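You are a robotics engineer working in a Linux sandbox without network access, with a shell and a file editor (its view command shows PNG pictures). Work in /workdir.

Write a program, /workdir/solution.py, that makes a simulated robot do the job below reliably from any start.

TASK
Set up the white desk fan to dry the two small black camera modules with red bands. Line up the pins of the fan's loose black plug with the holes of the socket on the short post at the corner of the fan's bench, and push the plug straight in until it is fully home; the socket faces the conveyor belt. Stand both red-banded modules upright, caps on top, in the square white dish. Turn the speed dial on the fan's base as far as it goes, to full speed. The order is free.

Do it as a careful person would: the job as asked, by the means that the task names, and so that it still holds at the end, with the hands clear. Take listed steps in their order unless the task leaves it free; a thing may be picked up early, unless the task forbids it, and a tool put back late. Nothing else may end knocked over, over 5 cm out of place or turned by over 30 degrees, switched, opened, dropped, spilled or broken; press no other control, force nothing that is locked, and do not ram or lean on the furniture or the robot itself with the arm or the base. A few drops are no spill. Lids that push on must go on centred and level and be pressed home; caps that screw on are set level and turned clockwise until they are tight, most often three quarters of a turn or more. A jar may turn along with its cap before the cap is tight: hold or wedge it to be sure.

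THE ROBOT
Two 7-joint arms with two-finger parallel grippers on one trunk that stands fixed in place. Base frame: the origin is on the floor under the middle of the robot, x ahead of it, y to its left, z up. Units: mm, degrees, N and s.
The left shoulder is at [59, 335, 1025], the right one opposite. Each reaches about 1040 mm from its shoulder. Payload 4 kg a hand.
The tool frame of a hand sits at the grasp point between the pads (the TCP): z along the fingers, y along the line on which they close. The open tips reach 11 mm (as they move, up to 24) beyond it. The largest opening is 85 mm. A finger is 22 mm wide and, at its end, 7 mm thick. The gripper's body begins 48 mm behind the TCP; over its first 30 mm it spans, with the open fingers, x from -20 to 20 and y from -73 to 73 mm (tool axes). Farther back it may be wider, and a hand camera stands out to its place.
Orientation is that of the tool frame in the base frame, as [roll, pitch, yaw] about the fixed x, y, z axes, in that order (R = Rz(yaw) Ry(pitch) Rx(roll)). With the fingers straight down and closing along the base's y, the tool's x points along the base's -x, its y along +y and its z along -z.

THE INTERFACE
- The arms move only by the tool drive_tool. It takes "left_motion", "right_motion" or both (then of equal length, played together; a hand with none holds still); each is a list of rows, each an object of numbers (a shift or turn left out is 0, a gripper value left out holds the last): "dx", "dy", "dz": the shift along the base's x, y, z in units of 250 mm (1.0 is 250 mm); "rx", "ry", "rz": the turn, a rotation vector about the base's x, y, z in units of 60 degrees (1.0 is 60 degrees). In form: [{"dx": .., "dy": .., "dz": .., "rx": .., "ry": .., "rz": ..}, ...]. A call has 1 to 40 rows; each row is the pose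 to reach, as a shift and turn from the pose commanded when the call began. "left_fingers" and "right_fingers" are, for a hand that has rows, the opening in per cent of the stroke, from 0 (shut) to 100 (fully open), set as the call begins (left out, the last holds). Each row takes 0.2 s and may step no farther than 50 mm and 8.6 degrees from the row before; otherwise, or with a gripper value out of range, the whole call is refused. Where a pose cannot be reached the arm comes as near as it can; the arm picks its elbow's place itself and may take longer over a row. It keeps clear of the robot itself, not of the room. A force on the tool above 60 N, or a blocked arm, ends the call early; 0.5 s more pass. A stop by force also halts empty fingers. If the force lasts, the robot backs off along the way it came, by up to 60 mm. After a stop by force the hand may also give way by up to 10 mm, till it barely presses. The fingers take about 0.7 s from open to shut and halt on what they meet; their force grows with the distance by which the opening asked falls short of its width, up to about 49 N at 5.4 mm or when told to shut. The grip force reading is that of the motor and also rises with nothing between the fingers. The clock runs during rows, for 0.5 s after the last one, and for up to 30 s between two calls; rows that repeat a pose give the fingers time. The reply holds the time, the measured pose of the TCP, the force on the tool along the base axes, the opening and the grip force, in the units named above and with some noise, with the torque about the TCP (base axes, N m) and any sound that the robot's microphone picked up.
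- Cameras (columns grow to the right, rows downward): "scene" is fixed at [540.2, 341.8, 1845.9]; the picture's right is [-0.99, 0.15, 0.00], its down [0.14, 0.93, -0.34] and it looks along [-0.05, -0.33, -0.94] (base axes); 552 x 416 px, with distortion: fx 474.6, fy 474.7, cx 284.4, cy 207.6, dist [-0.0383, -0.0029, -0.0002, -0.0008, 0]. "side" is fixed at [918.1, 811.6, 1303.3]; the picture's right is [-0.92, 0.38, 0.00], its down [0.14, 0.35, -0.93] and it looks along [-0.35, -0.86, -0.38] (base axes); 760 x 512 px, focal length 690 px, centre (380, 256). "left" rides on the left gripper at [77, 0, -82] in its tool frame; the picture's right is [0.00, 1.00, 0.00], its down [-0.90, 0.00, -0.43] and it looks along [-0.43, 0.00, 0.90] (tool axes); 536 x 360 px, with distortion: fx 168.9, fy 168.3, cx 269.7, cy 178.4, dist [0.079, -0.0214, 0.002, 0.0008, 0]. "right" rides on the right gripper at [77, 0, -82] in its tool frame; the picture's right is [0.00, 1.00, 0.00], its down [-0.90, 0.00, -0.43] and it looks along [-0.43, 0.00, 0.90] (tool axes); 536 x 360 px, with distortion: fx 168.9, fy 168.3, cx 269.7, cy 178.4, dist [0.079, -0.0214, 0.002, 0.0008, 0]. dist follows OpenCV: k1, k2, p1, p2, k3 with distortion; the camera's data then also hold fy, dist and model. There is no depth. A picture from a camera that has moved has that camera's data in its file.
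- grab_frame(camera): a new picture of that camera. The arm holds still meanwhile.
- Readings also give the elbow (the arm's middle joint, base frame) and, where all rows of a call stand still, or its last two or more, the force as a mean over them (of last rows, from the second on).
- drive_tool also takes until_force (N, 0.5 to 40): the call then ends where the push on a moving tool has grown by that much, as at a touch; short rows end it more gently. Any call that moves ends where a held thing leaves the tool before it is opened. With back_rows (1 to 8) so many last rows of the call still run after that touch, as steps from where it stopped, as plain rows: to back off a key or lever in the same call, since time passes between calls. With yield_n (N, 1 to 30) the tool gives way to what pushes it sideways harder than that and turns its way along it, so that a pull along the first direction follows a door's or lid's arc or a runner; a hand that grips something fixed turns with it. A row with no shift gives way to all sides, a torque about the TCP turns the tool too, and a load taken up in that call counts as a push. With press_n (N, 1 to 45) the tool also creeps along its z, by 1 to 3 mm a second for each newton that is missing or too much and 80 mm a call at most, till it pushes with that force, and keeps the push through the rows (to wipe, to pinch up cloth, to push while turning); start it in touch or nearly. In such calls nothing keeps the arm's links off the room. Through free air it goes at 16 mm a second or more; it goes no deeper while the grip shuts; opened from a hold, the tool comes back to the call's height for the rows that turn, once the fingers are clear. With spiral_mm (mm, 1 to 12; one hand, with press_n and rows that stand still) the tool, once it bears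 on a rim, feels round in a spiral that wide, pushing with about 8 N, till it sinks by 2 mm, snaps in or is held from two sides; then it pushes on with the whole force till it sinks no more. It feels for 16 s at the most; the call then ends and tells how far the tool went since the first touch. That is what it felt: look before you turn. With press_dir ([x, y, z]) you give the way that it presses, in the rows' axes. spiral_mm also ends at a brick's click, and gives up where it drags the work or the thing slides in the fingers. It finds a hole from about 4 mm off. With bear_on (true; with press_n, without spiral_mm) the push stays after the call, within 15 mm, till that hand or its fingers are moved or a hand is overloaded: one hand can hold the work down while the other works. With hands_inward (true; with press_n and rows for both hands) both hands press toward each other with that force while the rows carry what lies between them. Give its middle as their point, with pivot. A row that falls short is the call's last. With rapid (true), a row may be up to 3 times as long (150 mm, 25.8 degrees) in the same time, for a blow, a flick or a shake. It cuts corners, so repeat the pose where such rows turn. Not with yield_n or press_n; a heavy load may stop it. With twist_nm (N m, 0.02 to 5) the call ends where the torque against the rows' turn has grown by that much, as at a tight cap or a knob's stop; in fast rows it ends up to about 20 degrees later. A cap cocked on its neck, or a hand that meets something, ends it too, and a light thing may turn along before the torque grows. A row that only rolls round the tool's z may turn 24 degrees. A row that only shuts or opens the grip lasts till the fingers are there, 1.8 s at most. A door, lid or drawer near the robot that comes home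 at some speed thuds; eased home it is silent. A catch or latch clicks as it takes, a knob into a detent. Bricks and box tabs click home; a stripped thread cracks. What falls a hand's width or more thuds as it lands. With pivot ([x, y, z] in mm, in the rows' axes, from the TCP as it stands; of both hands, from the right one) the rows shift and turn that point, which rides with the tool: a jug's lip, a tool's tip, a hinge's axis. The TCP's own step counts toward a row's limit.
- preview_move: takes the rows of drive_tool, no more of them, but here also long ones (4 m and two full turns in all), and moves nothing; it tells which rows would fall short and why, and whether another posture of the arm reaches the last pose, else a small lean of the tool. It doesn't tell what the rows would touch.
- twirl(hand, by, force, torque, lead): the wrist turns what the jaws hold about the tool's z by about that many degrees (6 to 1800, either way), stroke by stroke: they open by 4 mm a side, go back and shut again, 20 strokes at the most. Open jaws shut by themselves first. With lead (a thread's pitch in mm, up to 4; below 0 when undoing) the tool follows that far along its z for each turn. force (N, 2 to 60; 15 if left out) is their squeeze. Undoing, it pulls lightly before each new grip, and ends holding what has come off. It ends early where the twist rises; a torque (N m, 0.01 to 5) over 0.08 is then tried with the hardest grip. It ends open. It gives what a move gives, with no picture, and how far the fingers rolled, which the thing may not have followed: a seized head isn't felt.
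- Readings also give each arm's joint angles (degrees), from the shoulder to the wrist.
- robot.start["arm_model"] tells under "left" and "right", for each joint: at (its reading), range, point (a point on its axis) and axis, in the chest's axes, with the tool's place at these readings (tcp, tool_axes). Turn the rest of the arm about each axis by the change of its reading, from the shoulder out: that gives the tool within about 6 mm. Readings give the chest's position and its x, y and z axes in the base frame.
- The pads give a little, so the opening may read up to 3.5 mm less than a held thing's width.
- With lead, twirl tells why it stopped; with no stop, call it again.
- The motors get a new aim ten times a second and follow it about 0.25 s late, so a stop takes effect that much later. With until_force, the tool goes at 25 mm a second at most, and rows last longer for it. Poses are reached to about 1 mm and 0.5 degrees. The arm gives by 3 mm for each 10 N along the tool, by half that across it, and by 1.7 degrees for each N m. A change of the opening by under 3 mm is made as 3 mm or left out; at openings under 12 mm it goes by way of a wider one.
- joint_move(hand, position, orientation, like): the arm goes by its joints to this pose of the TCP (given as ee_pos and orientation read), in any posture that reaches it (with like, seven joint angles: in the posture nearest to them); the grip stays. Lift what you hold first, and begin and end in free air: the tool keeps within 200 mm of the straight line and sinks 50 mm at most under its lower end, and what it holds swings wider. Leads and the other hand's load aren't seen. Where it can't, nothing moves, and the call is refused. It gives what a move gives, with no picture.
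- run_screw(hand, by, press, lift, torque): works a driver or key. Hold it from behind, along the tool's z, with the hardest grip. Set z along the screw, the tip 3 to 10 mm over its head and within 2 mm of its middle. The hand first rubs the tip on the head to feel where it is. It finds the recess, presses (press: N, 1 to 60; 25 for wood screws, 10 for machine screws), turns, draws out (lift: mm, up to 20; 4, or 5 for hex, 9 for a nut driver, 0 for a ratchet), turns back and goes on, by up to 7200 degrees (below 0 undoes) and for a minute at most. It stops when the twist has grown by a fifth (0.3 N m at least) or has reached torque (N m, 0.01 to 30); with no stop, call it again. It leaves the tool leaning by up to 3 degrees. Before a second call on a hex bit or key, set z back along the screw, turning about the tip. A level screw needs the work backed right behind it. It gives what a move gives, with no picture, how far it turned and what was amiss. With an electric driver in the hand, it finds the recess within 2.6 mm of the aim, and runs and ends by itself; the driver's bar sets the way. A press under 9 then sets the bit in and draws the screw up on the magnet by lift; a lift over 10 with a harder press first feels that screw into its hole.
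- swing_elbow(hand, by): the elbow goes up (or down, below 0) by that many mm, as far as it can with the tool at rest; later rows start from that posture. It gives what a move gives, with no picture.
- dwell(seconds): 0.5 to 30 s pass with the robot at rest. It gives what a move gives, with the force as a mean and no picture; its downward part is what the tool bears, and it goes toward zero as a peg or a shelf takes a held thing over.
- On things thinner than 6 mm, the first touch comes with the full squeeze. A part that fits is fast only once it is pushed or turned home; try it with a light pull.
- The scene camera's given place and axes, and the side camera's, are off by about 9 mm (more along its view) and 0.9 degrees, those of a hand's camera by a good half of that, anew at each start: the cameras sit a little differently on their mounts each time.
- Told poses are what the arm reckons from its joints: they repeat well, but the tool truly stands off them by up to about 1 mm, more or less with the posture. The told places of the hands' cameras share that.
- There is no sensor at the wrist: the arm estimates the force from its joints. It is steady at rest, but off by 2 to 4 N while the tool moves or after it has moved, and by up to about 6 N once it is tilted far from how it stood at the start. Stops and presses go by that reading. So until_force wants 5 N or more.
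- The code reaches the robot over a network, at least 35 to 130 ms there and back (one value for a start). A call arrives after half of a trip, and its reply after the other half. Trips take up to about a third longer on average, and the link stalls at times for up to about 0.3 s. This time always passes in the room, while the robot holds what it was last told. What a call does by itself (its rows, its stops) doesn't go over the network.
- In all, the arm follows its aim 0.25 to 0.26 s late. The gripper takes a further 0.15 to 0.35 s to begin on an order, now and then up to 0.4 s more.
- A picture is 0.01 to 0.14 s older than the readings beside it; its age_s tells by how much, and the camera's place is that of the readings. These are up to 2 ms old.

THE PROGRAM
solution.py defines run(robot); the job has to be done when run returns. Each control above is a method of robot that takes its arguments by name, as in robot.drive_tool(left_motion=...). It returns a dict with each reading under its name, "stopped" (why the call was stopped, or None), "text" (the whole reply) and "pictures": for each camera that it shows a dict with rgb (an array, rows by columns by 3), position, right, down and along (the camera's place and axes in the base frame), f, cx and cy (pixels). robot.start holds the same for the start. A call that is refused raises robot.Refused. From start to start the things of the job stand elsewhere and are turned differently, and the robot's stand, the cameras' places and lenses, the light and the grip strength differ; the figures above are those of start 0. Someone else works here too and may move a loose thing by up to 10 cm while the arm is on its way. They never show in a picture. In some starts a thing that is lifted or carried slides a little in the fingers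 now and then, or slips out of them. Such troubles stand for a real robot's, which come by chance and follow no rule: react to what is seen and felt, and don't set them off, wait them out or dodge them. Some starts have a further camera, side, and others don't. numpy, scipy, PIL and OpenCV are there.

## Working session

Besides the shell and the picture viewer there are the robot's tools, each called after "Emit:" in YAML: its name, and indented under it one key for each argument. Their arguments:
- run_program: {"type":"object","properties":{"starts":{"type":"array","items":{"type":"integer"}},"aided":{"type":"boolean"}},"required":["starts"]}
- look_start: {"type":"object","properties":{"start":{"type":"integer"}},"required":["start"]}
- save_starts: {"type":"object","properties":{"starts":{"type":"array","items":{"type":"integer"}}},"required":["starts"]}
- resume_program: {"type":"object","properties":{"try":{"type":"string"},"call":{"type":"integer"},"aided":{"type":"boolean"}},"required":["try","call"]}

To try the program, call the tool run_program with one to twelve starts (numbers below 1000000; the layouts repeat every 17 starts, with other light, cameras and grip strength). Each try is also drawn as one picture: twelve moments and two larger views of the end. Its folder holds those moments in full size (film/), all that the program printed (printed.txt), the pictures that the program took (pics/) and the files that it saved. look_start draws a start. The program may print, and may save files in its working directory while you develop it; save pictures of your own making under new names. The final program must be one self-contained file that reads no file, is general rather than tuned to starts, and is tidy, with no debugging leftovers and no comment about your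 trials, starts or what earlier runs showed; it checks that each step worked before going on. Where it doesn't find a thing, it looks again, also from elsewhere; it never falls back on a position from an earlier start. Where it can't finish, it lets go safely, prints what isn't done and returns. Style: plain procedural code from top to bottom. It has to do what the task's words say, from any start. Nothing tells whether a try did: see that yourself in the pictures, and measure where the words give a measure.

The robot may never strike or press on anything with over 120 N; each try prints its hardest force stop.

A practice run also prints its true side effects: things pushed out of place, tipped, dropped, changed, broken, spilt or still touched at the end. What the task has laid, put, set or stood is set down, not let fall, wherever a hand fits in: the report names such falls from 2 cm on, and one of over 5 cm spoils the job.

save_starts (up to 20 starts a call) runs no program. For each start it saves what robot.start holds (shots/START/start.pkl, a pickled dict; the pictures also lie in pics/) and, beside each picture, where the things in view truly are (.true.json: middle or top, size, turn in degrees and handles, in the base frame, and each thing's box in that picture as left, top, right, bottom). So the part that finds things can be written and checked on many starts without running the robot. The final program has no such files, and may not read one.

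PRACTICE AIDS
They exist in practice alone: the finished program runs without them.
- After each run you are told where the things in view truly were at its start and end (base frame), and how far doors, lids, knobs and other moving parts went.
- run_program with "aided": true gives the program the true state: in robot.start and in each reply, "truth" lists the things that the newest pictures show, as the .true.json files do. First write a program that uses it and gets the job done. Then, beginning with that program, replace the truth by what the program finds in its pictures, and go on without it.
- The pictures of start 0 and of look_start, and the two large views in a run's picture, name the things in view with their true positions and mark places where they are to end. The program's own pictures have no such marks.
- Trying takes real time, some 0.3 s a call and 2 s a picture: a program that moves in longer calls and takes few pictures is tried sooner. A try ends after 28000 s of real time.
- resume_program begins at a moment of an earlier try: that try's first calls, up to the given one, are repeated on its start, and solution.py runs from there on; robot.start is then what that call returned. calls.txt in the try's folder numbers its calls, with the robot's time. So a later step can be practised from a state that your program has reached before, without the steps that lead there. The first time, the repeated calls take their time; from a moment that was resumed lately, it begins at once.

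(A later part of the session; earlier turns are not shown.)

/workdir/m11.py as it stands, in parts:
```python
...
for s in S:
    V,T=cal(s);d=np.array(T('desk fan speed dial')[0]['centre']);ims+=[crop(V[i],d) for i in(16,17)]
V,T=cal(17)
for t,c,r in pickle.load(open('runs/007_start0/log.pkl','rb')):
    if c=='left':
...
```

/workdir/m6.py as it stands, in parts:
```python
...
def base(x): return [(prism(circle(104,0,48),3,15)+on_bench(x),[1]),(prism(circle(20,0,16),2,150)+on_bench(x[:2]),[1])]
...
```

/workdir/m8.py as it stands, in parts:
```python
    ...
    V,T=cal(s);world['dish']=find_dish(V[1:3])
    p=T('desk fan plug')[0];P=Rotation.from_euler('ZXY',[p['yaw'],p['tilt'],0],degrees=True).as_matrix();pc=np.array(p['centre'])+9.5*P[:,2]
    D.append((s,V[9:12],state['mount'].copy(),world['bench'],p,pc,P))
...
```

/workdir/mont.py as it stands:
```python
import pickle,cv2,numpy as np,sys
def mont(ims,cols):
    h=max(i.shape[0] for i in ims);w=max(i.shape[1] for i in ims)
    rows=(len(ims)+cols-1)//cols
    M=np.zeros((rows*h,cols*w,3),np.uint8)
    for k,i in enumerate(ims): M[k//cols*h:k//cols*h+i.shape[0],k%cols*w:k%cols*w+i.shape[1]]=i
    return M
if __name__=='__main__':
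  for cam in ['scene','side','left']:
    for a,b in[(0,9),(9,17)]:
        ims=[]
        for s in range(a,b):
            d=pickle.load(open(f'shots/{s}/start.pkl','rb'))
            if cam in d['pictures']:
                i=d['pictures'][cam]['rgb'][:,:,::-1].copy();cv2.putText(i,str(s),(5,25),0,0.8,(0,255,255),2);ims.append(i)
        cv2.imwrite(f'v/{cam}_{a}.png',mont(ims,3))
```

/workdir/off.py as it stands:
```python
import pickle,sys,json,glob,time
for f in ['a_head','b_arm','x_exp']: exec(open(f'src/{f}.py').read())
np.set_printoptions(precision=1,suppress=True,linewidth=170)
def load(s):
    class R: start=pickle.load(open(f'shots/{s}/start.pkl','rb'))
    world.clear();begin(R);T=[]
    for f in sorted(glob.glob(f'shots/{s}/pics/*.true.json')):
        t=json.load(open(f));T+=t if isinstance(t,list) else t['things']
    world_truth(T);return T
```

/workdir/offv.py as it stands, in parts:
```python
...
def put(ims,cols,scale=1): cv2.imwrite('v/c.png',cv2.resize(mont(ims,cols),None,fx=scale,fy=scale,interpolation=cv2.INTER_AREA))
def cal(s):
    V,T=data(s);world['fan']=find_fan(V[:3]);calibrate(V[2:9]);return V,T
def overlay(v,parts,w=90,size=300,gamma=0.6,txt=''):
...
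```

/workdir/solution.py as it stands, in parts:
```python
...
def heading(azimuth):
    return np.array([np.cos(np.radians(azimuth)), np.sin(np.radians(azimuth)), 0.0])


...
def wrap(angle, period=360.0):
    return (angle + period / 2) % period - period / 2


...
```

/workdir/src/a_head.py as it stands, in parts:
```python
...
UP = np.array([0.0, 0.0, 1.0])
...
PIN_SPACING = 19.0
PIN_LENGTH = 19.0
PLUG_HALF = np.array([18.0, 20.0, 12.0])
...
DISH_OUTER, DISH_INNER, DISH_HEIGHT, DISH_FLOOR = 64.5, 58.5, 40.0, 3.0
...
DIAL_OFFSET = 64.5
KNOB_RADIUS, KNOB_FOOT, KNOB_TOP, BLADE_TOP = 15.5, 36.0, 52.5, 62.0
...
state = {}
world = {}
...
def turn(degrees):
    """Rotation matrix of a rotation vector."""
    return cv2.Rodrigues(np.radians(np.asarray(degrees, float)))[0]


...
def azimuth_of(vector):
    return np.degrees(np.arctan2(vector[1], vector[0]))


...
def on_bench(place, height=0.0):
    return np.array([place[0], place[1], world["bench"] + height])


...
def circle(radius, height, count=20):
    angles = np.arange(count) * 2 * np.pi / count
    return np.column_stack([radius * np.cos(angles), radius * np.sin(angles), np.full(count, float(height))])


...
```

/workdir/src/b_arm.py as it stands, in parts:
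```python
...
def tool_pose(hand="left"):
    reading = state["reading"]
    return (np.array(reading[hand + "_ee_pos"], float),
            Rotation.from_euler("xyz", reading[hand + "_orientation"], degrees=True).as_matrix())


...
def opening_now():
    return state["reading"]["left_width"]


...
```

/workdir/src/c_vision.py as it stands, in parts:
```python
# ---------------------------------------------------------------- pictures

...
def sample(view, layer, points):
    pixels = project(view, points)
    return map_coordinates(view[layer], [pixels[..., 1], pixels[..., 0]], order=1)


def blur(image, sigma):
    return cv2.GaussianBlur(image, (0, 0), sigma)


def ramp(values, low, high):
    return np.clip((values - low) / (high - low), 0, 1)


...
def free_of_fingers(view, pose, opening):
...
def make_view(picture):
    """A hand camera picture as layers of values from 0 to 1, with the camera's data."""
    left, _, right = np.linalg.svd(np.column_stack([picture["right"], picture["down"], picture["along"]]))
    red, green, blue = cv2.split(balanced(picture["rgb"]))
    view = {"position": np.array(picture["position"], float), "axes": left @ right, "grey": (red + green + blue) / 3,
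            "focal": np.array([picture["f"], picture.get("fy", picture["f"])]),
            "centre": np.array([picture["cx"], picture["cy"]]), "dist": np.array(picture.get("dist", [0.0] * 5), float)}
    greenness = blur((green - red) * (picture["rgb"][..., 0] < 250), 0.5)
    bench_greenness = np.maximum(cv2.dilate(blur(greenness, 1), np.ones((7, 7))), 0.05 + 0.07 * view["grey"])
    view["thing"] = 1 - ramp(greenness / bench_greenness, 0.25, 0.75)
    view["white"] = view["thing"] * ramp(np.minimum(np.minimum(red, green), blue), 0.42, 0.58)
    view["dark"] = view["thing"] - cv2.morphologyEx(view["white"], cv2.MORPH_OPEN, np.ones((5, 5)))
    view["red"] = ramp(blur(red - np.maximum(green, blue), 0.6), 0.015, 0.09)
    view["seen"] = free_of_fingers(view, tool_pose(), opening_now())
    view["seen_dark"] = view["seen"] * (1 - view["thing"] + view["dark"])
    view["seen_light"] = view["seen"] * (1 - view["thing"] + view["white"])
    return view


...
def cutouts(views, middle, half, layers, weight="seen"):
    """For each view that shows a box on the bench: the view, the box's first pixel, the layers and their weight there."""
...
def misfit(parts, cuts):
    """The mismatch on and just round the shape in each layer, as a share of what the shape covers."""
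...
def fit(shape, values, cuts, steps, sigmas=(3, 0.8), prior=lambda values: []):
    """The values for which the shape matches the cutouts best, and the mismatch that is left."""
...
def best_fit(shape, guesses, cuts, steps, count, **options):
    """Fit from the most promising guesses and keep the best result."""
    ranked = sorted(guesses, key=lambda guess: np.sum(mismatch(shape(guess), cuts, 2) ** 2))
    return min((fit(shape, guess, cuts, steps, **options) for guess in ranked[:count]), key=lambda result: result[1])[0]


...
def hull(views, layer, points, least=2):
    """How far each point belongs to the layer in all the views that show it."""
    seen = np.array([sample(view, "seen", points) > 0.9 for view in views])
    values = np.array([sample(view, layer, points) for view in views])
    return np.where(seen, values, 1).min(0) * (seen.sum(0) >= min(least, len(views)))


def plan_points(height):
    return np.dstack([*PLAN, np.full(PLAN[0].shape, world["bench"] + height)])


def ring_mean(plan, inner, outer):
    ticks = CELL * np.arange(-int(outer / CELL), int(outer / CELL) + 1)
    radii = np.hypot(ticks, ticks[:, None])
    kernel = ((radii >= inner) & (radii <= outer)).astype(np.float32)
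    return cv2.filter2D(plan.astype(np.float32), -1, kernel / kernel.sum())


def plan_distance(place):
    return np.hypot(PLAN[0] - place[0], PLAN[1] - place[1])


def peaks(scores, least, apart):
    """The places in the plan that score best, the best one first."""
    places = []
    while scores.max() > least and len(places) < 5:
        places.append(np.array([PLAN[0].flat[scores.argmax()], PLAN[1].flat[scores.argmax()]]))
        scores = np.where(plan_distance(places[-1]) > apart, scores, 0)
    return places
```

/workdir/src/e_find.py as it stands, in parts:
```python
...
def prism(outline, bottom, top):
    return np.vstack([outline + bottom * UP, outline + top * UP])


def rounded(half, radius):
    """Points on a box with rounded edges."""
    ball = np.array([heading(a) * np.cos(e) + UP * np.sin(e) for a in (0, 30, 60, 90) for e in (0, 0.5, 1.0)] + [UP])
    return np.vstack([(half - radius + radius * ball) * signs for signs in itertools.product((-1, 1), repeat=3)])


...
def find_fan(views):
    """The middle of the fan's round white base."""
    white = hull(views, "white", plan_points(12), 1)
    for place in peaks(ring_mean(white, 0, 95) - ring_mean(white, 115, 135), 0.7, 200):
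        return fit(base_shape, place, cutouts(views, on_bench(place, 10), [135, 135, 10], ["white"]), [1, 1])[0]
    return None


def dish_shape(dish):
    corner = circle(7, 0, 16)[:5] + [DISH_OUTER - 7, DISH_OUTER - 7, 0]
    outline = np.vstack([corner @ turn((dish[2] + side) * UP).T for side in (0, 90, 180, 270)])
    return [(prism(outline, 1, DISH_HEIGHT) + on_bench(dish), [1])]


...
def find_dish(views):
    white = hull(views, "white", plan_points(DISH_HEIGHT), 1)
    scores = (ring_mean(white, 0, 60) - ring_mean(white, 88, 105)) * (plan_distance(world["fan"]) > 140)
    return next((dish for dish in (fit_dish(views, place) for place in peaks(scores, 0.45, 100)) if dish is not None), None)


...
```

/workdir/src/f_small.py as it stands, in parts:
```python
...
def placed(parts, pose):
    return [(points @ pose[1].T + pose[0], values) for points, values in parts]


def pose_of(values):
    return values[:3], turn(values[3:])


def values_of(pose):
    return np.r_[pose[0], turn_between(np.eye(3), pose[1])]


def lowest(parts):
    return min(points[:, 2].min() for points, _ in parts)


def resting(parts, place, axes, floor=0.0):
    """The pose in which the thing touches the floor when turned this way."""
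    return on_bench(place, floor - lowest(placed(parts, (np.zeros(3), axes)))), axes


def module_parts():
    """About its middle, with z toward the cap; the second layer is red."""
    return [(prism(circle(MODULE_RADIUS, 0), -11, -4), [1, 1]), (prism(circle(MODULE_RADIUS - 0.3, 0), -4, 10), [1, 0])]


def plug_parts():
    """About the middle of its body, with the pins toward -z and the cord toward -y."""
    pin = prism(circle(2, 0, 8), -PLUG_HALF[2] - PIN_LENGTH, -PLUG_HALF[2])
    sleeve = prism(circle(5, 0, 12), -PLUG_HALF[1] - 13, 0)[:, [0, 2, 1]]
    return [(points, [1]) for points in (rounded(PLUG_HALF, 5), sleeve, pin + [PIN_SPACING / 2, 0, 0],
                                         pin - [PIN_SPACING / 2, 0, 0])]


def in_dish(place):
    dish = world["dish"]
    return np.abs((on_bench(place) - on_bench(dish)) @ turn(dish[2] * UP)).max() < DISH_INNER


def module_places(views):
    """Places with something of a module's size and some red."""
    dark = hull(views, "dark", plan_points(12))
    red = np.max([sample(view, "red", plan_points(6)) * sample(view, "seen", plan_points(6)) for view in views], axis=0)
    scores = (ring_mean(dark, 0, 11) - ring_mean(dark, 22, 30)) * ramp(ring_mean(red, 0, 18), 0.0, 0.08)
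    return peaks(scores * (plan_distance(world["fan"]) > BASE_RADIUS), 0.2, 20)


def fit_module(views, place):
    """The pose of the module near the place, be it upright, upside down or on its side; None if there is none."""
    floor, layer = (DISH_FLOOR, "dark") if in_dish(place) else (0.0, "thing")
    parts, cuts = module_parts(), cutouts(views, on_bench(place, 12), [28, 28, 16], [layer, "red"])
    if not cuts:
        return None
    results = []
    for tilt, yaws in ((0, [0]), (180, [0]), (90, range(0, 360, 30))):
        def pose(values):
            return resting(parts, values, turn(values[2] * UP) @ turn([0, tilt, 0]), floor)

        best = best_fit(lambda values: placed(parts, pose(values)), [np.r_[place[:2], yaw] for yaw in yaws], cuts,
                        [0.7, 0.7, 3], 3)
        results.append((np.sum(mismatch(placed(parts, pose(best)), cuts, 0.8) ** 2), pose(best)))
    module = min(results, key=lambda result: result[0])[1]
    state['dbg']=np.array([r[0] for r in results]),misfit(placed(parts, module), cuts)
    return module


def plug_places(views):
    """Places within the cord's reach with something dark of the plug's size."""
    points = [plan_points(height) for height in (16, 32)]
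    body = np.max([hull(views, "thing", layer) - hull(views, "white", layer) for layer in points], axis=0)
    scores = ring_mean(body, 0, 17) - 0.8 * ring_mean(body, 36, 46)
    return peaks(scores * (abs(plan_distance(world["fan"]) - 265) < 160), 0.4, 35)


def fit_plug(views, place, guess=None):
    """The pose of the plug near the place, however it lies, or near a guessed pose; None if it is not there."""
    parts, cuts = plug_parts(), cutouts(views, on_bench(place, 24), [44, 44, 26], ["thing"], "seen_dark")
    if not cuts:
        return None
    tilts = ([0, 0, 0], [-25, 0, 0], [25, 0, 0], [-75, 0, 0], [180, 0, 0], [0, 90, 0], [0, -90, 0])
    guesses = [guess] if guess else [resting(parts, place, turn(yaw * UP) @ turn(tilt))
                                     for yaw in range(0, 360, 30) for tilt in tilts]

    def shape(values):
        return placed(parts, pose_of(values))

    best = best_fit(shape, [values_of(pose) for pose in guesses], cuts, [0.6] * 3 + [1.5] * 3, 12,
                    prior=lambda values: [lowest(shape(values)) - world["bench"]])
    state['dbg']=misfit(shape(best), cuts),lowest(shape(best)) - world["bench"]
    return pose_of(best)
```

View /workdir/v/c.png

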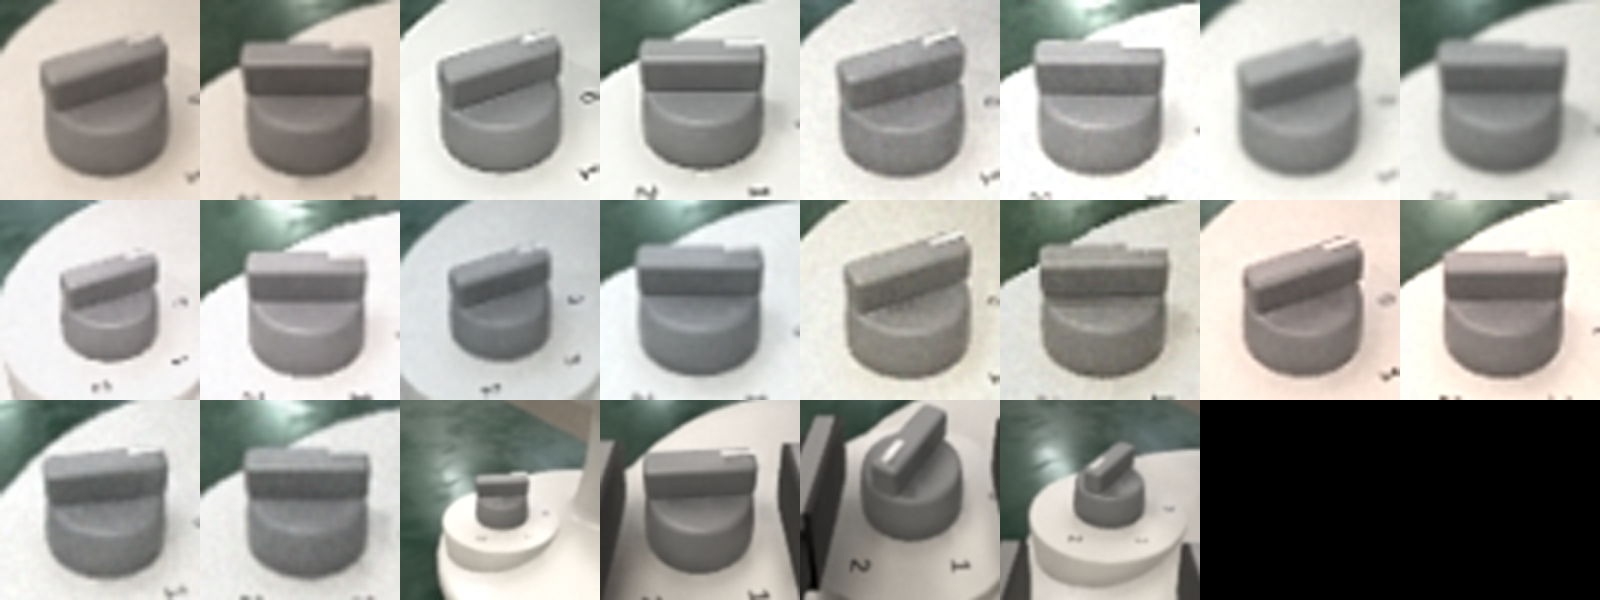

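```bash
cd /workdir && python - <<'E'
s=open('src/c_vision.py').read()
s=s.replace('''    view["seen_dark"] = view["seen"] * (1 - view["thing"] + view["dark"])
''','''    view["shade"] = view["thing"] * ramp(view["grey"] / cv2.dilate(blur(view["grey"], 1), np.ones((25, 25))), 0.9, 0.65)
    view["seen"] = free_of_fingers(view, tool_pose(), opening_now())
    view["seen_dark"] = view["seen"] * (1 - view["thing"] + view["dark"])
    view["seen_edge"] = view["seen"] * ramp(cv2.dilate(blur(greenness, 0.8), np.ones((5, 5))), 0.03, 0.09)
''').replace('''    view["seen"] = free_of_fingers(view, tool_pose(), opening_now())
    view["shade"]''','''    view["shade"]''')
open('src/c_vision.py','w').write(s)
s=open('src/f_small.py').read()
s=s.replace('''    pin = prism(circle(2, 0, 8), -PLUG_HALF[2] - PIN_LENGTH, -PLUG_HALF[2])
    sleeve = prism(circle(5, 0, 12), -PLUG_HALF[1] - 13, 0)[:, [0, 2, 1]]
    return [(points, [1]) for points in (rounded(PLUG_HALF, 5), sleeve, pin + [PIN_SPACING / 2, 0, 0],
                                         pin - [PIN_SPACING / 2, 0, 0])]
''','''    sleeve = prism(circle(5, 0, 12), -PLUG_HALF[1] - 12, -PLUG_HALF[1])[:, [0, 2, 1]] + 2.7 * UP
    pins = np.array([[side * PIN_SPACING / 2, 0, -PLUG_HALF[2] - PIN_LENGTH] for side in (-1, 1)])
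    return [(rounded(PLUG_HALF - 0.3, 5.7), [1]), (sleeve, [1]), (pins, [0])]
''')
a=s.index('def module_places');b=s.index('def fit_module')
s=s[:a]+'''def solid_plan(views, height):
    """What stands out from the bench at a height, or from the dish where that is."""
    points = plan_points(height)
    return np.where(dish_reach(points) < DISH_OUTER + 12, hull(views, "dark", points), hull(views, "thing", points))


def module_places(views):
    """Places with something of a module's size and some red."""
    solid, points = solid_plan(views, 14), plan_points(6)
    red = np.max([sample(view, "red", points) * sample(view, "seen", points) for view in views], axis=0)
    scores = (ring_mean(solid, 0, 11) - ring_mean(solid, 22, 32)) * ramp(ring_mean(red, 0, 18), -0.02, 0.05)
    return peaks(scores * open_bench(views), 0.3, 20)


'''+s[b:]
s=s.replace('''def in_dish(place):
    dish = world["dish"]
    return np.abs((on_bench(place) - on_bench(dish)) @ turn(dish[2] * UP)).max() < DISH_INNER
''','''def dish_reach(points):
    """Half the side of the square about the dish's middle on which each point lies."""
    return np.abs(((points - on_bench(world["dish"])) @ turn(world["dish"][2] * UP))[..., :2]).max(-1)


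def in_dish(place):
    return dish_reach(on_bench(place)) < DISH_INNER


def open_bench(views):
    """Where the plan has the dish, or mostly bare bench all round."""
    points = plan_points(0)
    bare = np.max([(1 - sample(view, "thing", points)) * sample(view, "seen", points) for view in views], axis=0)
    return ring_mean(np.maximum(bare, dish_reach(points) < DISH_OUTER), 25, 60) > 0.55
''')
a=s.index('def plug_places')
s=s[:a]+'''def plug_places(views):
    """Places within the cord's reach with something of the plug's size that is not white."""
    solid = np.maximum(solid_plan(views, 16), solid_plan(views, 32))
    scores = ring_mean(solid - hull(views, "white", plan_points(24)), 0, 17) - ring_mean(solid, 36, 46)
    return peaks(scores * open_bench(views) * (abs(plan_distance(world["fan"]) - 265) < 160), 0.45, 35)


def fit_plug(views, place, guess=None):
    """The pose of the plug near the place, however it lies, or near a guessed pose; None if it is not there."""
    parts = plug_parts()
    cuts, edges = [cutouts(views, on_bench(place, 24), [44, 44, 26], ["thing"], weight) for weight in ("seen_dark", "seen_edge")]
    if not cuts:
        return None
    tilts = ([0, 0, 0], [-25, 0, 0], [25, 0, 0], [-75, 0, 0], [180, 0, 0], [0, 90, 0], [0, -90, 0])
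    guesses = [guess] if guess else [resting(parts, place, turn(yaw * UP) @ turn(tilt))
                                     for yaw in range(0, 360, 30) for tilt in tilts]

    def shape(values):
        return placed(parts[:2], pose_of(values))

    def on_the_bench(values):
        return [lowest(placed(parts, pose_of(values))) - world["bench"]]

    steps = [0.6] * 3 + [1.5] * 3
    best = best_fit(shape, [values_of(pose) for pose in guesses], cuts, steps, 12, prior=on_the_bench)
    best = fit(shape, best, edges, steps, [0.8], on_the_bench)[0]
    state['dbg']=misfit(shape(best), cuts),on_the_bench(best)
    return pose_of(best)
'''
open('src/f_small.py','w').write(s)
s=open('src/e_find.py').read()
s=s.replace('''def dish_shape(dish):''','''def knob_shape(knob):
    """From its x, its y and the azimuth of its blade."""
    blade = rounded(np.array([KNOB_RADIUS, 3.5, 6]), 1) @ turn(knob[2] * UP).T + (BLADE_TOP - 6) * UP
    return [(points + on_bench(knob), [1]) for points in (prism(circle(KNOB_RADIUS, 0, 24), KNOB_FOOT, KNOB_TOP), blade)]


def fit_knob(views, place):
    cuts = cutouts(views, on_bench(place, KNOB_TOP), [26, 26, 18], ["shade"])
    if not cuts:
        return None
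    knob = best_fit(knob_shape, [np.r_[place[:2], azimuth] for azimuth in range(0, 180, 15)], cuts, [0.6, 0.6, 2], 4)
    state['dbg']=misfit(knob_shape(knob), cuts)
    return knob


def find_knob(views):
    """The grey knob on the fan's base."""
    shade = hull(views, "shade", plan_points(KNOB_TOP - 6))
    scores = (ring_mean(shade, 0, 13) - ring_mean(shade, 24, 32)) * (abs(plan_distance(world["fan"]) - DIAL_OFFSET) < 12)
    return next((knob for knob in (fit_knob(views, place) for place in peaks(scores, 0.3, 30)) if knob is not None), None)


def dish_shape(dish):''')
open('src/e_find.py','w').write(s)
E
cat > m12.py <<'E'
exec(open('offv.py').read())
np.set_printoptions(precision=2);ims=[]
for s in S:
    V,T=cal(s);world['dish']=find_dish(V[1:3]);M=[np.array(T('socket')[0]['centre'][:2])+o for o in([285,143],[193,192])]
    p=T('desk fan plug')[0];P=Rotation.from_euler('ZXY',[p['yaw'],p['tilt'],0],degrees=True).as_matrix();pc=np.array(p['centre'])+9.5*P[:,2]
    W=V[:3];mp=module_places(W);pp=plug_places(W)
    print(s,'mods',*[min((x-m for m in M),key=np.linalg.norm) for x in mp],'plugs',*[(x-pc[:2]).round() for x in pp])
    g=fit_plug(V[9:12],pc[:2]+[4,-4]);print('   plug',(g[0]-pc)@P,Rotation.from_matrix(g[1]).as_euler('ZXY',degrees=True)-[p['yaw'],p['tilt'],0],state['dbg'])
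    d=np.array(T('desk fan speed dial')[0]['centre'][:2]);k=find_knob(V[16:]);print('   knob',k-np.r_[d,20],state['dbg'],[fit_knob([v],k)[2].round(1) for v in V[16:]],'az',azimuth_of(k[:2]-find_fan(V[1:3]+V[16:])).round(1))
    ims+=[overlay(V[17],knob_shape(k),50,200,1)]
V,T=cal(17)
for t,c,r in pickle.load(open('runs/007_start0/log.pkl','rb')):
    if c=='left':
        state['reading']=r['rd'];state['mount']=np.array([-0.45,0.69,5.8,-0.45,0.52,-0.56]);world['bench']=760;v=make_view(r['pictures']['left']);v['rgb']=r['pictures']['left']['rgb'];k=fit_knob([v],np.array([705,-98]));print(t,k,state['dbg']);ims+=[overlay(v,knob_shape(k),70,200,1)]
put(ims,7)
E
python m12.py
```

```text
17 mods [-4.  0.] [-2. -1.] [ 88. 158.] [ 70. 143.] [ 404. -273.] plugs [-4. -2.] [-172.  -59.] [152.  55.] [ 62. 106.] [ 251. -497.]
   plug [-0.08 -0.36  0.57] [-0.49 -0.67  1.11] (array([0.03], dtype=float32), [np.float64(-0.3816849339309556)])
   knob [-1.33  0.34 -4.58] [0.04] [np.float64(17.9), np.float64(14.2)] az 20.8
19 mods [-2. -2.] [-1. -1.] [ 70. 133.] [ 305. -406.] [ 407. -277.] plugs [-3. -5.] [ 270. -578.] [-186. -101.] [ 237. -539.] [-156. -122.]
   plug [ 0.76 -0.34  0.42] [-0.71  1.17 -0.01] (array([0.03], dtype=float32), [np.float64(-1.0685853782150616)])
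   knob [  0.71  -0.11 173.03] [0.03] [np.float64(14.0), np.float64(12.1)] az 20.5
21 mods [ 0. -2.] [-2. -1.] [ 90. 157.] [ 72. 142.] [ 304. -400.] plugs [3. 1.] [ 207. -320.] [  99. -329.]
   plug [-0.42  0.04  1.51] [-0.09 -2.2  -1.42] (array([0.03], dtype=float32), [np.float64(-0.5270420513991212)])
   knob [ 0.21  0.45 -4.34] [0.05] [np.float64(17.7), np.float64(14.1)] az 19.8
23 mods [-2. -1.] [0. 1.] [ 90. 160.] [ 66. 139.] [ 301. -400.] plugs [5. 0.] [ 365. -174.] [ 338. -222.] [ 287. -588.] [ 446. -366.]
   plug [ 0.73 -0.61  0.26] [ 0.42 -1.09  1.7 ] (array([0.03], dtype=float32), [np.float64(-0.7155212465177101)])
   knob [ 0.49  0.24 -6.83] [0.03] [np.float64(17.6), np.float64(11.0)] az 20.1
24 mods [-2. -1.] [-4.  0.] [ 73. 272.] [ 302. -402.] [ 308. -423.] plugs [ 4. -3.] [-44.  78.] [ 250. -282.] [-134.  129.] [-368.  -33.]
   plug [-0.17  0.52 -0.54] [ 0.85 -2.06  0.4 ] (array([0.04], dtype=float32), [np.float64(-1.1919144850074872)])
   knob [-1.44  1.48 -5.92] [0.06] [np.float64(18.0), np.float64(12.0)] az 21.0
27 mods [-2. -1.] [0. 1.] [ 90. 157.] [ 72. 142.] [ 304. -403.] plugs [ 3. -3.] [ 105. -519.] [-33.  72.] [-123.  123.] [-348.  -39.]
   plug [ 0.46 -0.29  0.01] [ 0.49 -1.69  0.78] (array([0.03], dtype=float32), [np.float64(-0.5991805679524305)])
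   knob [ 0.84  0.24 -4.29] [0.03] [np.float64(16.2), np.float64(15.0)] az 20.6
29 mods [-2. -1.] [0. 1.] [ 72. 145.] [ 301. -394.] [ 415. -274.] plugs [4. 4.] [109. 208.] [ 352. -434.] [358.  16.] [391.  61.]
   plug [ 0.29 -0.71  0.15] [-0.41  1.58 -3.13] (array([0.04], dtype=float32), [np.float64(0.1115839215590313)])
   knob [-0.56 -0.07 -5.79] [0.04] [np.float64(17.3), np.float64(11.4)] az 19.3
30 mods [1. 2.] [-1.  0.] [ 88. 158.] [ 73. 143.] [ 305. -402.] plugs [ 4. -1.] [ 424. -163.] [ 370. -373.] [ 481. -124.] [88. 62.]
   plug [ 0.85 -0.5   1.26] [ 0.47 -0.85 -0.4 ] (array([0.03], dtype=float32), [np.float64(0.21641045787464464)])
   knob [-0.12  1.49 -3.02] [0.04] [np.float64(18.7), np.float64(16.8)] az 20.8
32 mods [-4.  1.] [-2.  0.] [ 85. 159.] [ 70. 144.] [  14. -521.] plugs [-7. -4.] [ 311. -472.] [146.  98.] [-76. -64.] [ 251. -472.]
   plug [-0.77 -0.75  0.39] [-0.26 -0.26 -0.86] (array([0.04], dtype=float32), [np.float64(-0.6623393767401922)])
   knob [-1.32  1.6  -6.52] [0.03] [np.float64(15.7), np.float64(12.8)] az 21.4
a [705.78 -99.76 191.11] [0.04]
b [705.73 -97.69  14.7 ] [0.12]
c [ 704.78 -107.01   75.52] [0.11]
d [ 704.96 -108.77   73.78] [0.06]
```

View /workdir/v/c.png

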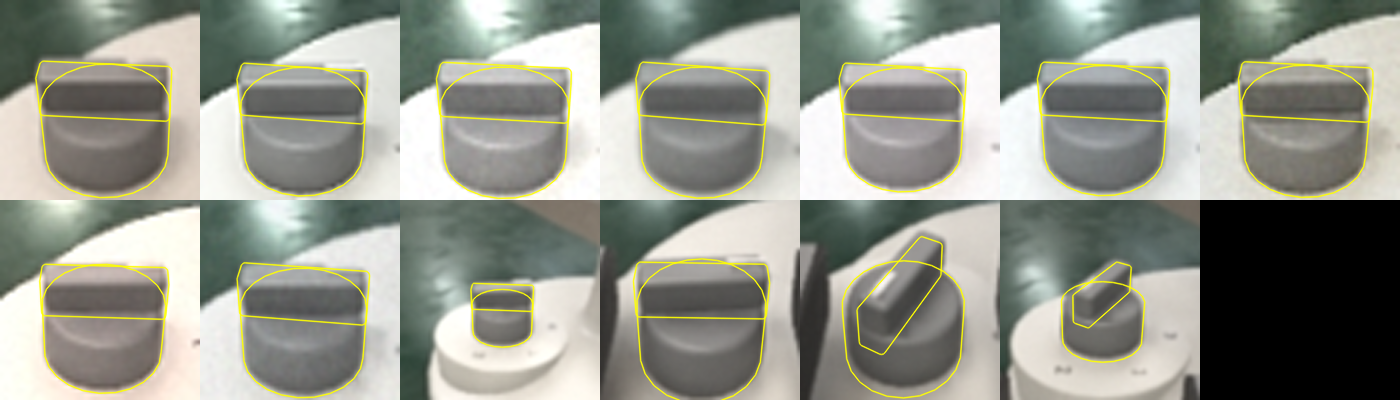

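```bash
cd /workdir && cat > m13.py <<'E'
exec(open('offv.py').read())
np.set_printoptions(precision=1);ims=[]
def mp(r1,r2,r3,h): return [(prism(circle(r1,0),-11,-11+h),[1,1]),(np.vstack([prism(circle(r2,0),-11+h,8),circle(r3,11)]),[1,0])]
E=[]
for s in S:
    V,T=cal(s);M=[np.array(T('socket')[0]['centre'][:2])+o for o in([285,143],[193,192])]
    c=cutouts(V[9:14]+V[1:3],on_bench(M[0],12),[22,22,14],['thing','red'])
    x=fit(lambda x:placed(mp(*x[2:]),(on_bench(x,11),np.eye(3))),np.r_[M[0],12.5,12,10,7],c,[.4]*6,(1.5,.8))[0];e=[*(x-np.r_[M[0],0,0,0,0])]
    for w in('seen','seen_edge'):
        c=cutouts(V[12:14],on_bench(M[0],12),[22,22,14],['thing'],w)
        e+=[*(fit(lambda x:placed([(p,v[:1]) for p,v in mp(12.5,12,10,7)],(on_bench(x,11),np.eye(3))),M[0],c,[.4]*2,(1.5,.8))[0]-M[0])]
    E.append(e)
print(np.array(E))
V,T=cal(17)
for t,c,r in pickle.load(open('runs/011_start1/log.pkl','rb')):
    print(t,c,[(x['centre'],x['tilt'],x['yaw']) for x in r['truth'] if 'module' in x['name']])
E
python m13.py; ls runs/011_start1 runs/011_start1/pics
```

```text
[[-1.  -0.4 13.2 12.3  9.3  8.5 -1.1  0.2 -1.3 -0.2]
 [-0.4 -0.7 13.1 12.2  9.2  8.3 -0.7 -0.2 -1.  -0.6]
 [-0.8 -0.1 13.3 12.3  9.1  8.4 -1.6  0.1 -1.8 -0. ]
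 [-0.8 -0.  12.7 12.2 10.3  9.9 -0.8  0.4 -1.   0.3]
 [-1.1  0.1 13.5 12.2  6.8  6.6 -2.1  0.7 -2.2  0.4]
 [-0.5 -0.3 13.3 12.2  8.4  7.5 -0.8  0.  -1.  -0.4]
 [-2.  -0.2 13.  12.5 11.4 12.8 -2.2 -0.  -2.2 -0.2]
 [-0.6  0.5 13.3 12.6 10.8  8.7 -0.8  0.8 -0.7  0.8]
 [-2.6  0.1 13.5 12.5 11.4  7.  -2.5  0.6 -2.7  0.4]]
h left [([637.0, 143.0, 816.0], 0, 136.0), ([544.0, 191.0, 770.0], 0, 135.0)]
h left [([682.0, 164.0, 773.0], 89, -132.0), ([544.0, 191.0, 770.0], 0, 135.0), ([1023.0, 408.0, 845.0], 90, 135.0)]
k left [([682.0, 164.0, 773.0], 90, -128.0), ([544.0, 191.0, 770.0], 0, 135.0)]
h left [([677.0, 166.0, 819.0], 90, -106.0), ([544.0, 191.0, 770.0], 0, 135.0), ([1023.0, 408.0, 845.0], 90, 135.0)]
h left [([677.0, 167.0, 818.0], 90, -108.0), ([544.0, 191.0, 770.0], 0, 135.0), ([1023.0, 408.0, 845.0], 90, 135.0)]
k left [([677.0, 166.0, 773.0], 90, -104.0), ([544.0, 191.0, 770.0], 0, 135.0), ([1023.0, 408.0, 845.0], 90, 135.0)]
h left [([678.0, 167.0, 818.0], 90, -105.0), ([544.0, 191.0, 770.0], 0, 135.0), ([1023.0, 408.0, 845.0], 90, 135.0)]
h left [([677.0, 167.0, 819.0], 90, -100.0), ([544.0, 191.0, 770.0], 0, 135.0), ([1023.0, 408.0, 845.0], 90, 135.0)]
k left [([670.0, 136.0, 772.0], 90, 80.0), ([544.0, 191.0, 770.0], 0, 135.0), ([1023.0, 408.0, 845.0], 90, 135.0)]
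runs/011_start1:
calls.txt
film
film.png
log.pkl
pics
printed.txt
solution.py

runs/011_start1/pics:
000_left.json
000_left.png
000_right.json
000_right.png
000_scene.json
000_scene.png
000_side.json
000_side.png
009_left.json
009_left.png
012_left.json
012_left.png
015_left.json
015_left.png
020_left.json
020_left.png
023_left.json
023_left.png
028_left.json
028_left.png
033_left.json
033_left.png
035_left.json
035_left.png
040_left.json
040_left.png
```

```bash
cd /workdir && cat > m14.py <<'E'
exec(open('offv.py').read())
np.set_printoptions(precision=2);ims=[]
V,T=cal(17);state['mount']=np.zeros(6);world['bench']=760;world['dish']=np.array([900,-100,0])
for t,c,r in pickle.load(open('runs/011_start1/log.pkl','rb')):
    M=[x for x in r['truth'] if 'module' in x['name']]
    state['reading']=r['rd'];v=make_view(r['pictures']['left']);v['rgb']=r['pictures']['left']['rgb']
    if t=='k':
        m=fit_module([v],np.array(M[0]['centre']));print(m[0],m[1][:,2],state['dbg'])
        ims.append(overlay(v,placed(module_parts(),m),110,300))
    else: ims.append(overlay(v,[(np.array([M[0]['centre']]*3,float),1)],110,300))
print({x['name'] for x in M})
put(ims,5)
E
python m14.py
```

```text
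[678.88 160.26 772.5 ] [-0.77  0.64  0.  ] (array([220.99, 227.77,  57.85], dtype=float32), array([0.11, 0.3 ], dtype=float32))
[675.66 164.   772.5 ] [-0.96  0.27  0.  ] (array([301.22, 319.09,  82.14], dtype=float32), array([0.13, 0.27], dtype=float32))
[673.79 135.12 770.  ] [ 0.  0. -1.] (array([15.19,  6.1 ,  6.56], dtype=float32), array([0.11, 0.17], dtype=float32))
{'module tester plug', 'red-banded reject module'}
```

View /workdir/v/c.png

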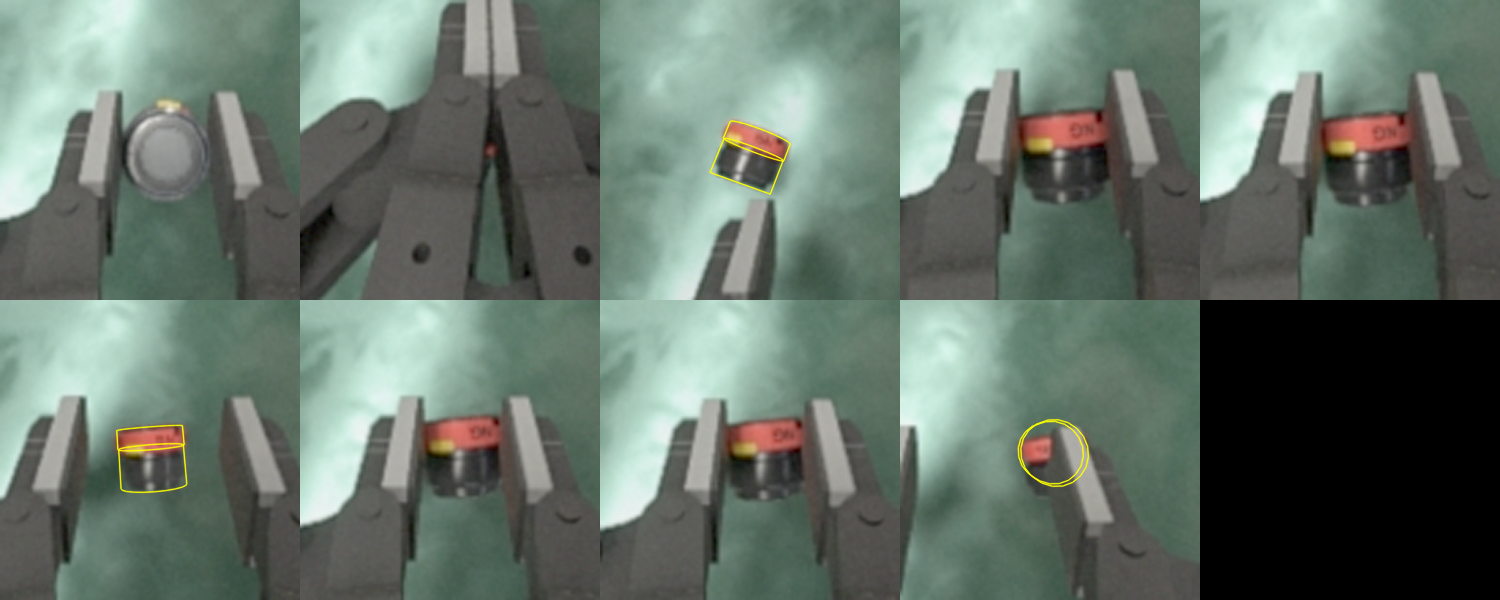

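```bash
cd /workdir && tail -32 runs/004_start0/solution.py | head -40; cut -c1-200 runs/004_start0/printed.txt | tail -32; cat > m15.py <<'E'
exec(open('off.py').read())
for s in range(17):
    T=load(s);p,P=world['plug'];ex=on_bench(world['fan'])+104*heading(110);c=azimuth_of(p-ex)
    print(s,(p-world['socket'][0])[:2].round(),'chord',round(c),round(np.linalg.norm(p-ex)),'y az rel',round(wrap(azimuth_of(P[:,1])-c)),'yaw needed',round(225-(c%360)-wrap(azimuth_of(P[:,1])-c)))
print(state['model']['range'])
E
python m15.py
```

```text
    S['r']=r=S['robot'].dwell(seconds=t);brief(r,'left',tag);return r
def truth(r,name):
    T=r['truth'];T=T if isinstance(T,list) else T['things']
    return [t for t in T if t['name']==name]
def look(target,az,pitch,dist,roll=0,**k):
    R=tool(az,pitch,roll)
    return go(A(target,float)-R[:,2]*dist,R,**k)
def run(robot):
    init(robot)
    plug=A([523,122,790.]);mod=A([580,226,771.]);dial=A([704.6,-97.8,812]);dish=A([857,65,780.])
    go([500,200,1000],tool(225,90))
    for i,(az,p,d) in enumerate([(225,60,60),(270,45,50),(320,45,50),(367,45,50),(367,90,40),(367,115,50)]):
        look(plug,az,p,d,tag='plug');snap('p%d'%i)
    go([560,180,950],tool(340,70))
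    look(dish,345,55,120);snap('d0')
    look(dish,325,45,110);snap('d1')
    look(dial,290,25,150,roll=-45);snap('k0')
    look(dial,285,10,60,roll=-45);snap('k1');snap('k1s','side')
    look(dial,300,10,70,roll=-45);snap('k2')
    look(dial,290,25,170,roll=-45)
    go([600,200,950],tool(340,60))
    # module by its cap
    look(mod,340,45,60,fingers=60);snap('m0')
    R=tool(340,45);g=A([580,226,783.])
    go(g-R[:,2]*18+[0,0,25],R);snap('m1')
    go(g-R[:,2]*18,R,until_force=8);snap('m2');snap('m2s','side')
    go(g-R[:,2]*18,R,fingers=23,hold=5,tag='shut');snap('m3')
    go(g-R[:,2]*18+[0,0,15],R,step=5,tag='lift');r=snap('m4');r=snap('m4s','side');print(truth(r,'round cap'),truth(r,'red-banded reject module'))
    go(g-R[:,2]*18+[0,0,-3],R,until_force=5,tag='down')
    go(g-R[:,2]*18,R,fingers=50,hold=4,tag='open')
    look(mod,340,45,80);snap('m5')
    pickle.dump(LOG,open('log.pkl','wb'))
 2.2 [500.0, 199.9, 999.9] F [0.5, 0.0, -1.1] M [-0.03, 0.15, 0.05] w 85.1 0.1 q [0, 25, -25, 86, 11, 72, 108] 
plug 4.1 [544.2, 143.1, 841.4] F [0.0, 1.2, -0.8] M [-0.06, 0.2, 0.09] w 85.1 0.1 q [-7, 57, -30, 70, -1, 74, 121] 
plug 6.4 [522.7, 157.3, 826.3] F [0.1, -0.1, -2.0] M [-0.11, 0.07, -0.06] w 85.1 0.1 q [-29, 53, -37, 102, -27, 38, 116] 
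plug 9.0 [496.2, 144.7, 824.9] F [0.7, -1.4, -2.2] M [-0.03, -0.11, -0.06] w 85.1 0.1 q [-35, 67, -70, 138, -37, -48, 87] 
plug 11.3 [487.3, 118.4, 825.4] F [-0.1, -1.5, -1.6] M [0.07, -0.25, 0.04] w 85.1 0.1 q [4, 70, -72, 130, -66, -99, 38] 
plug 13.6 [523.9, 121.3, 830.6] F [0.5, -0.4, -1.3] M [0.19, 0.08, -0.03] w 85.1 0.1 q [-12, 75, -89, 89, -105, -89, 96] 
plug 15.4 [543.0, 124.1, 834.1] F [0.1, 1.0, -0.7] M [-0.06, 0.21, 0.2] w 85.1 0.0 q [-5, 82, -89, 55, -119, -107, 119] 
 17.9 [560.8, 180.6, 951.2] F [0.0, -0.1, -2.5] M [-0.07, -0.03, -0.12] w 85.1 0.1 q [-28, 65, -101, 101, -100, -84, 124] 
 20.3 [790.2, 82.6, 877.4] F [-0.2, -1.0, -1.3] M [-0.09, 0.02, 0.02] w 85.1 0.0 q [-8, 78, -87, 69, -76, -68, 129] 
 21.8 [793.5, 109.7, 858.7] F [0.9, -0.9, -1.1] M [-0.01, 0.05, -0.04] w 85.1 0.0 q [-22, 86, -91, 79, -74, -50, 151] 
 23.9 [657.8, 30.7, 875.4] F [1.1, -0.1, -1.5] M [-0.2, 0.01, -0.26] w 85.1 0.0 q [-31, 104, -103, 93, -93, -40, 153] 
 25.6 [682.1, -24.2, 833.1] F [-0.3, -0.2, -0.5] M [-0.17, 0.07, 0.04] w 85.1 0.0 q [-19, 126, -126, 82, -88, -48, 175]  left hand out of reach, approached as far as the arm can: row 4 (row 4: joint 2
 27.3 [669.8, -37.6, 824.8] F [0.5, -1.8, -1.5] M [-0.27, -0.05, -0.04] w 85.1 0.0 q [-25, 126, -106, 96, -54, -26, 135] 
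 28.8 [651.3, 46.6, 883.1] F [0.8, -0.1, -1.3] M [-0.24, -0.06, -0.25] w 85.1 0.1 q [-34, 102, -101, 95, -95, -39, 152] 
 31.2 [600.7, 200.7, 950.8] F [1.8, -2.0, -2.7] M [0.11, 0.01, 0.09] w 85.1 0.0 q [-35, 62, -96, 105, -93, -70, 124] 
 33.0 [540.0, 240.4, 813.0] F [0.4, -1.7, -1.0] M [0.05, -0.05, 0.18] w 51.1 0.0 q [-43, 82, -81, 138, -42, -70, 92] 
 34.1 [568.7, 229.9, 821.3] F [0.0, -1.8, -3.1] M [-0.01, -0.22, 0.01] w 51.1 0.1 q [-42, 80, -82, 132, -46, -67, 96] 
 35.8 [567.7, 230.4, 795.5] F [0.7, -2.0, -0.2] M [0.11, 0.1, 0.19] w 51.1 0.0 q [-42, 84, -79, 133, -40, -68, 95] 
shut 38.3 [567.7, 230.9, 795.6] F [0.1, -1.2, -0.1] M [0.05, -0.01, 0.16] w 25.9 47.6 q [-41, 84, -79, 133, -40, -69, 94] 
lift 39.8 [568.4, 229.6, 810.9] F [1.5, -2.2, -2.8] M [-0.02, -0.08, 0.04] w 25.9 47.2 q [-42, 82, -81, 132, -44, -67, 95] 
[{'name': 'round cap', 'centre': [580.0, 225.0, 792.0], 'size': [24.0, 24.0, 11.0], 'yaw': 135.0, 'tilt': 0, 'foot_top_z': [786.0, 798.0]}, {'name': 'round cap', 'centre': [672.0, 177.0, 777.0], 'size
down 41.6 [567.2, 230.9, 795.3] F [0.2, -1.4, 0.1] M [-0.01, 0.04, -0.05] w 25.9 47.5 q [-42, 84, -78, 133, -40, -67, 94] stopped in row 1 (left hand): the force on the tool changed by as much as was 
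open 43.2 [569.0, 230.3, 795.6] F [-0.1, -2.2, -0.5] M [0.07, -0.06, 0.08] w 42.5 0.0 q [-41, 83, -78, 132, -41, -67, 94] 
 44.2 [526.3, 245.5, 828.2] F [0.9, -1.5, -1.8] M [0.0, -0.13, 0.02] w 42.5 0.0 q [-44, 79, -83, 140, -45, -70, 91] 
0 [124.  79.] chord 122 172 y az rel -115 yaw needed 218
1 [112. 120.] chord 118 213 y az rel 72 yaw needed 35
2 [134. 120.] chord 113 204 y az rel -70 yaw needed 182
3 [129.  92.] chord 118 180 y az rel -128 yaw needed 235
4 [362.  87.] chord 46 215 y az rel -115 yaw needed 294
5 [132.  98.] chord 116 185 y az rel 87 yaw needed 22
6 [123. 130.] chord 115 217 y az rel 57 yaw needed 53
7 [316.  56.] chord 49 163 y az rel 109 yaw needed 67
8 [147. 144.] chord 107 222 y az rel 52 yaw needed 66
9 [173.  96.] chord 104 168 y az rel -121 yaw needed 242
10 [308.  61.] chord 53 161 y az rel 61 yaw needed 111
11 [203. 114.] chord 93 182 y az rel -1 yaw needed 133
12 [ 69. -23.] chord 164 152 y az rel 92 yaw needed -31
13 [ 92. 124.] chord 123 226 y az rel 37 yaw needed 65
14 [181.  94.] chord 101 166 y az rel 31 yaw needed 93
15 [33. 85.] chord 140 236 y az rel -126 yaw needed 211
16 [364.  55.] chord 38 195 y az rel 59 yaw needed 128
[[-175.  175.]
 [-126.  126.]
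 [-175.  175.]
 [   2.  145.]
 [-175.  175.]
 [-117.  117.]
 [-175.  175.]]
```

```bash
cd /workdir && for r in 003 005 006; do echo "== $r"; grep -c . runs/${r}_start0/printed.txt; done; sed -n '/^def run/,$p' runs/006_start0/solution.py; cut -c1-190 runs/006_start0/printed.txt | tail -30;  grep -l snap runs/*/printed.txt
```

```text
== 003
59
== 005
27
== 006
13
def run(robot):
    begin(robot);world0()
    drive([(np.array([260,-380,1200.]),tool_pose('right')[1])],hand='right',step=45)
    def pinch(phi):
        R=tool_axes(20+phi+180,6,0)
        return on_bench(world['dial'],55)-R[:,2]*16,R
    sol=obstacles(skip=('dial',))
    way=[shifted(backed(pinch(85),130),20*UP),backed(pinch(85),40),pinch(85),pinch(60)]
    q=posture_for(way,sol,5);print(q,way_gap(way,42,sol),way_gap(way[2:],42,sol))
    del world['plug']
    travel(q);brief('above');snap('a')
    def look(tag):
        r=snap(tag,'side');print('   ',truth(r,'desk fan speed dial'),truth(r,'desk fan'))
    drive(way[1:3],opening=44,step=10,rest=2);brief('at');snap('b');look('bs')
    for k in range(6):
        set_fingers(28);brief('shut')
        for phi in(80,75,70,65,60):
            s=drive([pinch(phi)],rest=2,twist_nm=0.6);brief('turn %d'%phi)
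            if s:break
        look('t%d'%k)
        set_fingers(42);look('o%d'%k)
        drive([pinch(phi) for phi in (68,76,85)],rest=1);brief('back')
        if s:break
    snap('c')
    drive([backed(pinch(85),60)]);snap('d');look('e')
[-24.73390315  80.6134099  -43.21272174  84.07757668 -68.84544236
  45.28777354 152.20062229] 6.91645634622979 6.91645634622979
Traceback (most recent call last):
  File "solution.py", line 423, in run
    travel(q);brief('above');snap('a')
    ~~~~~~^^^
  File "solution.py", line 389, in travel
    raise Trouble("no clear way for the arm")
<run_path>.Trouble: no clear way for the arm
runs/005_start0/printed.txt
runs/006_start0/printed.txt
runs/008_start13/printed.txt
runs/011_start1/printed.txt
```

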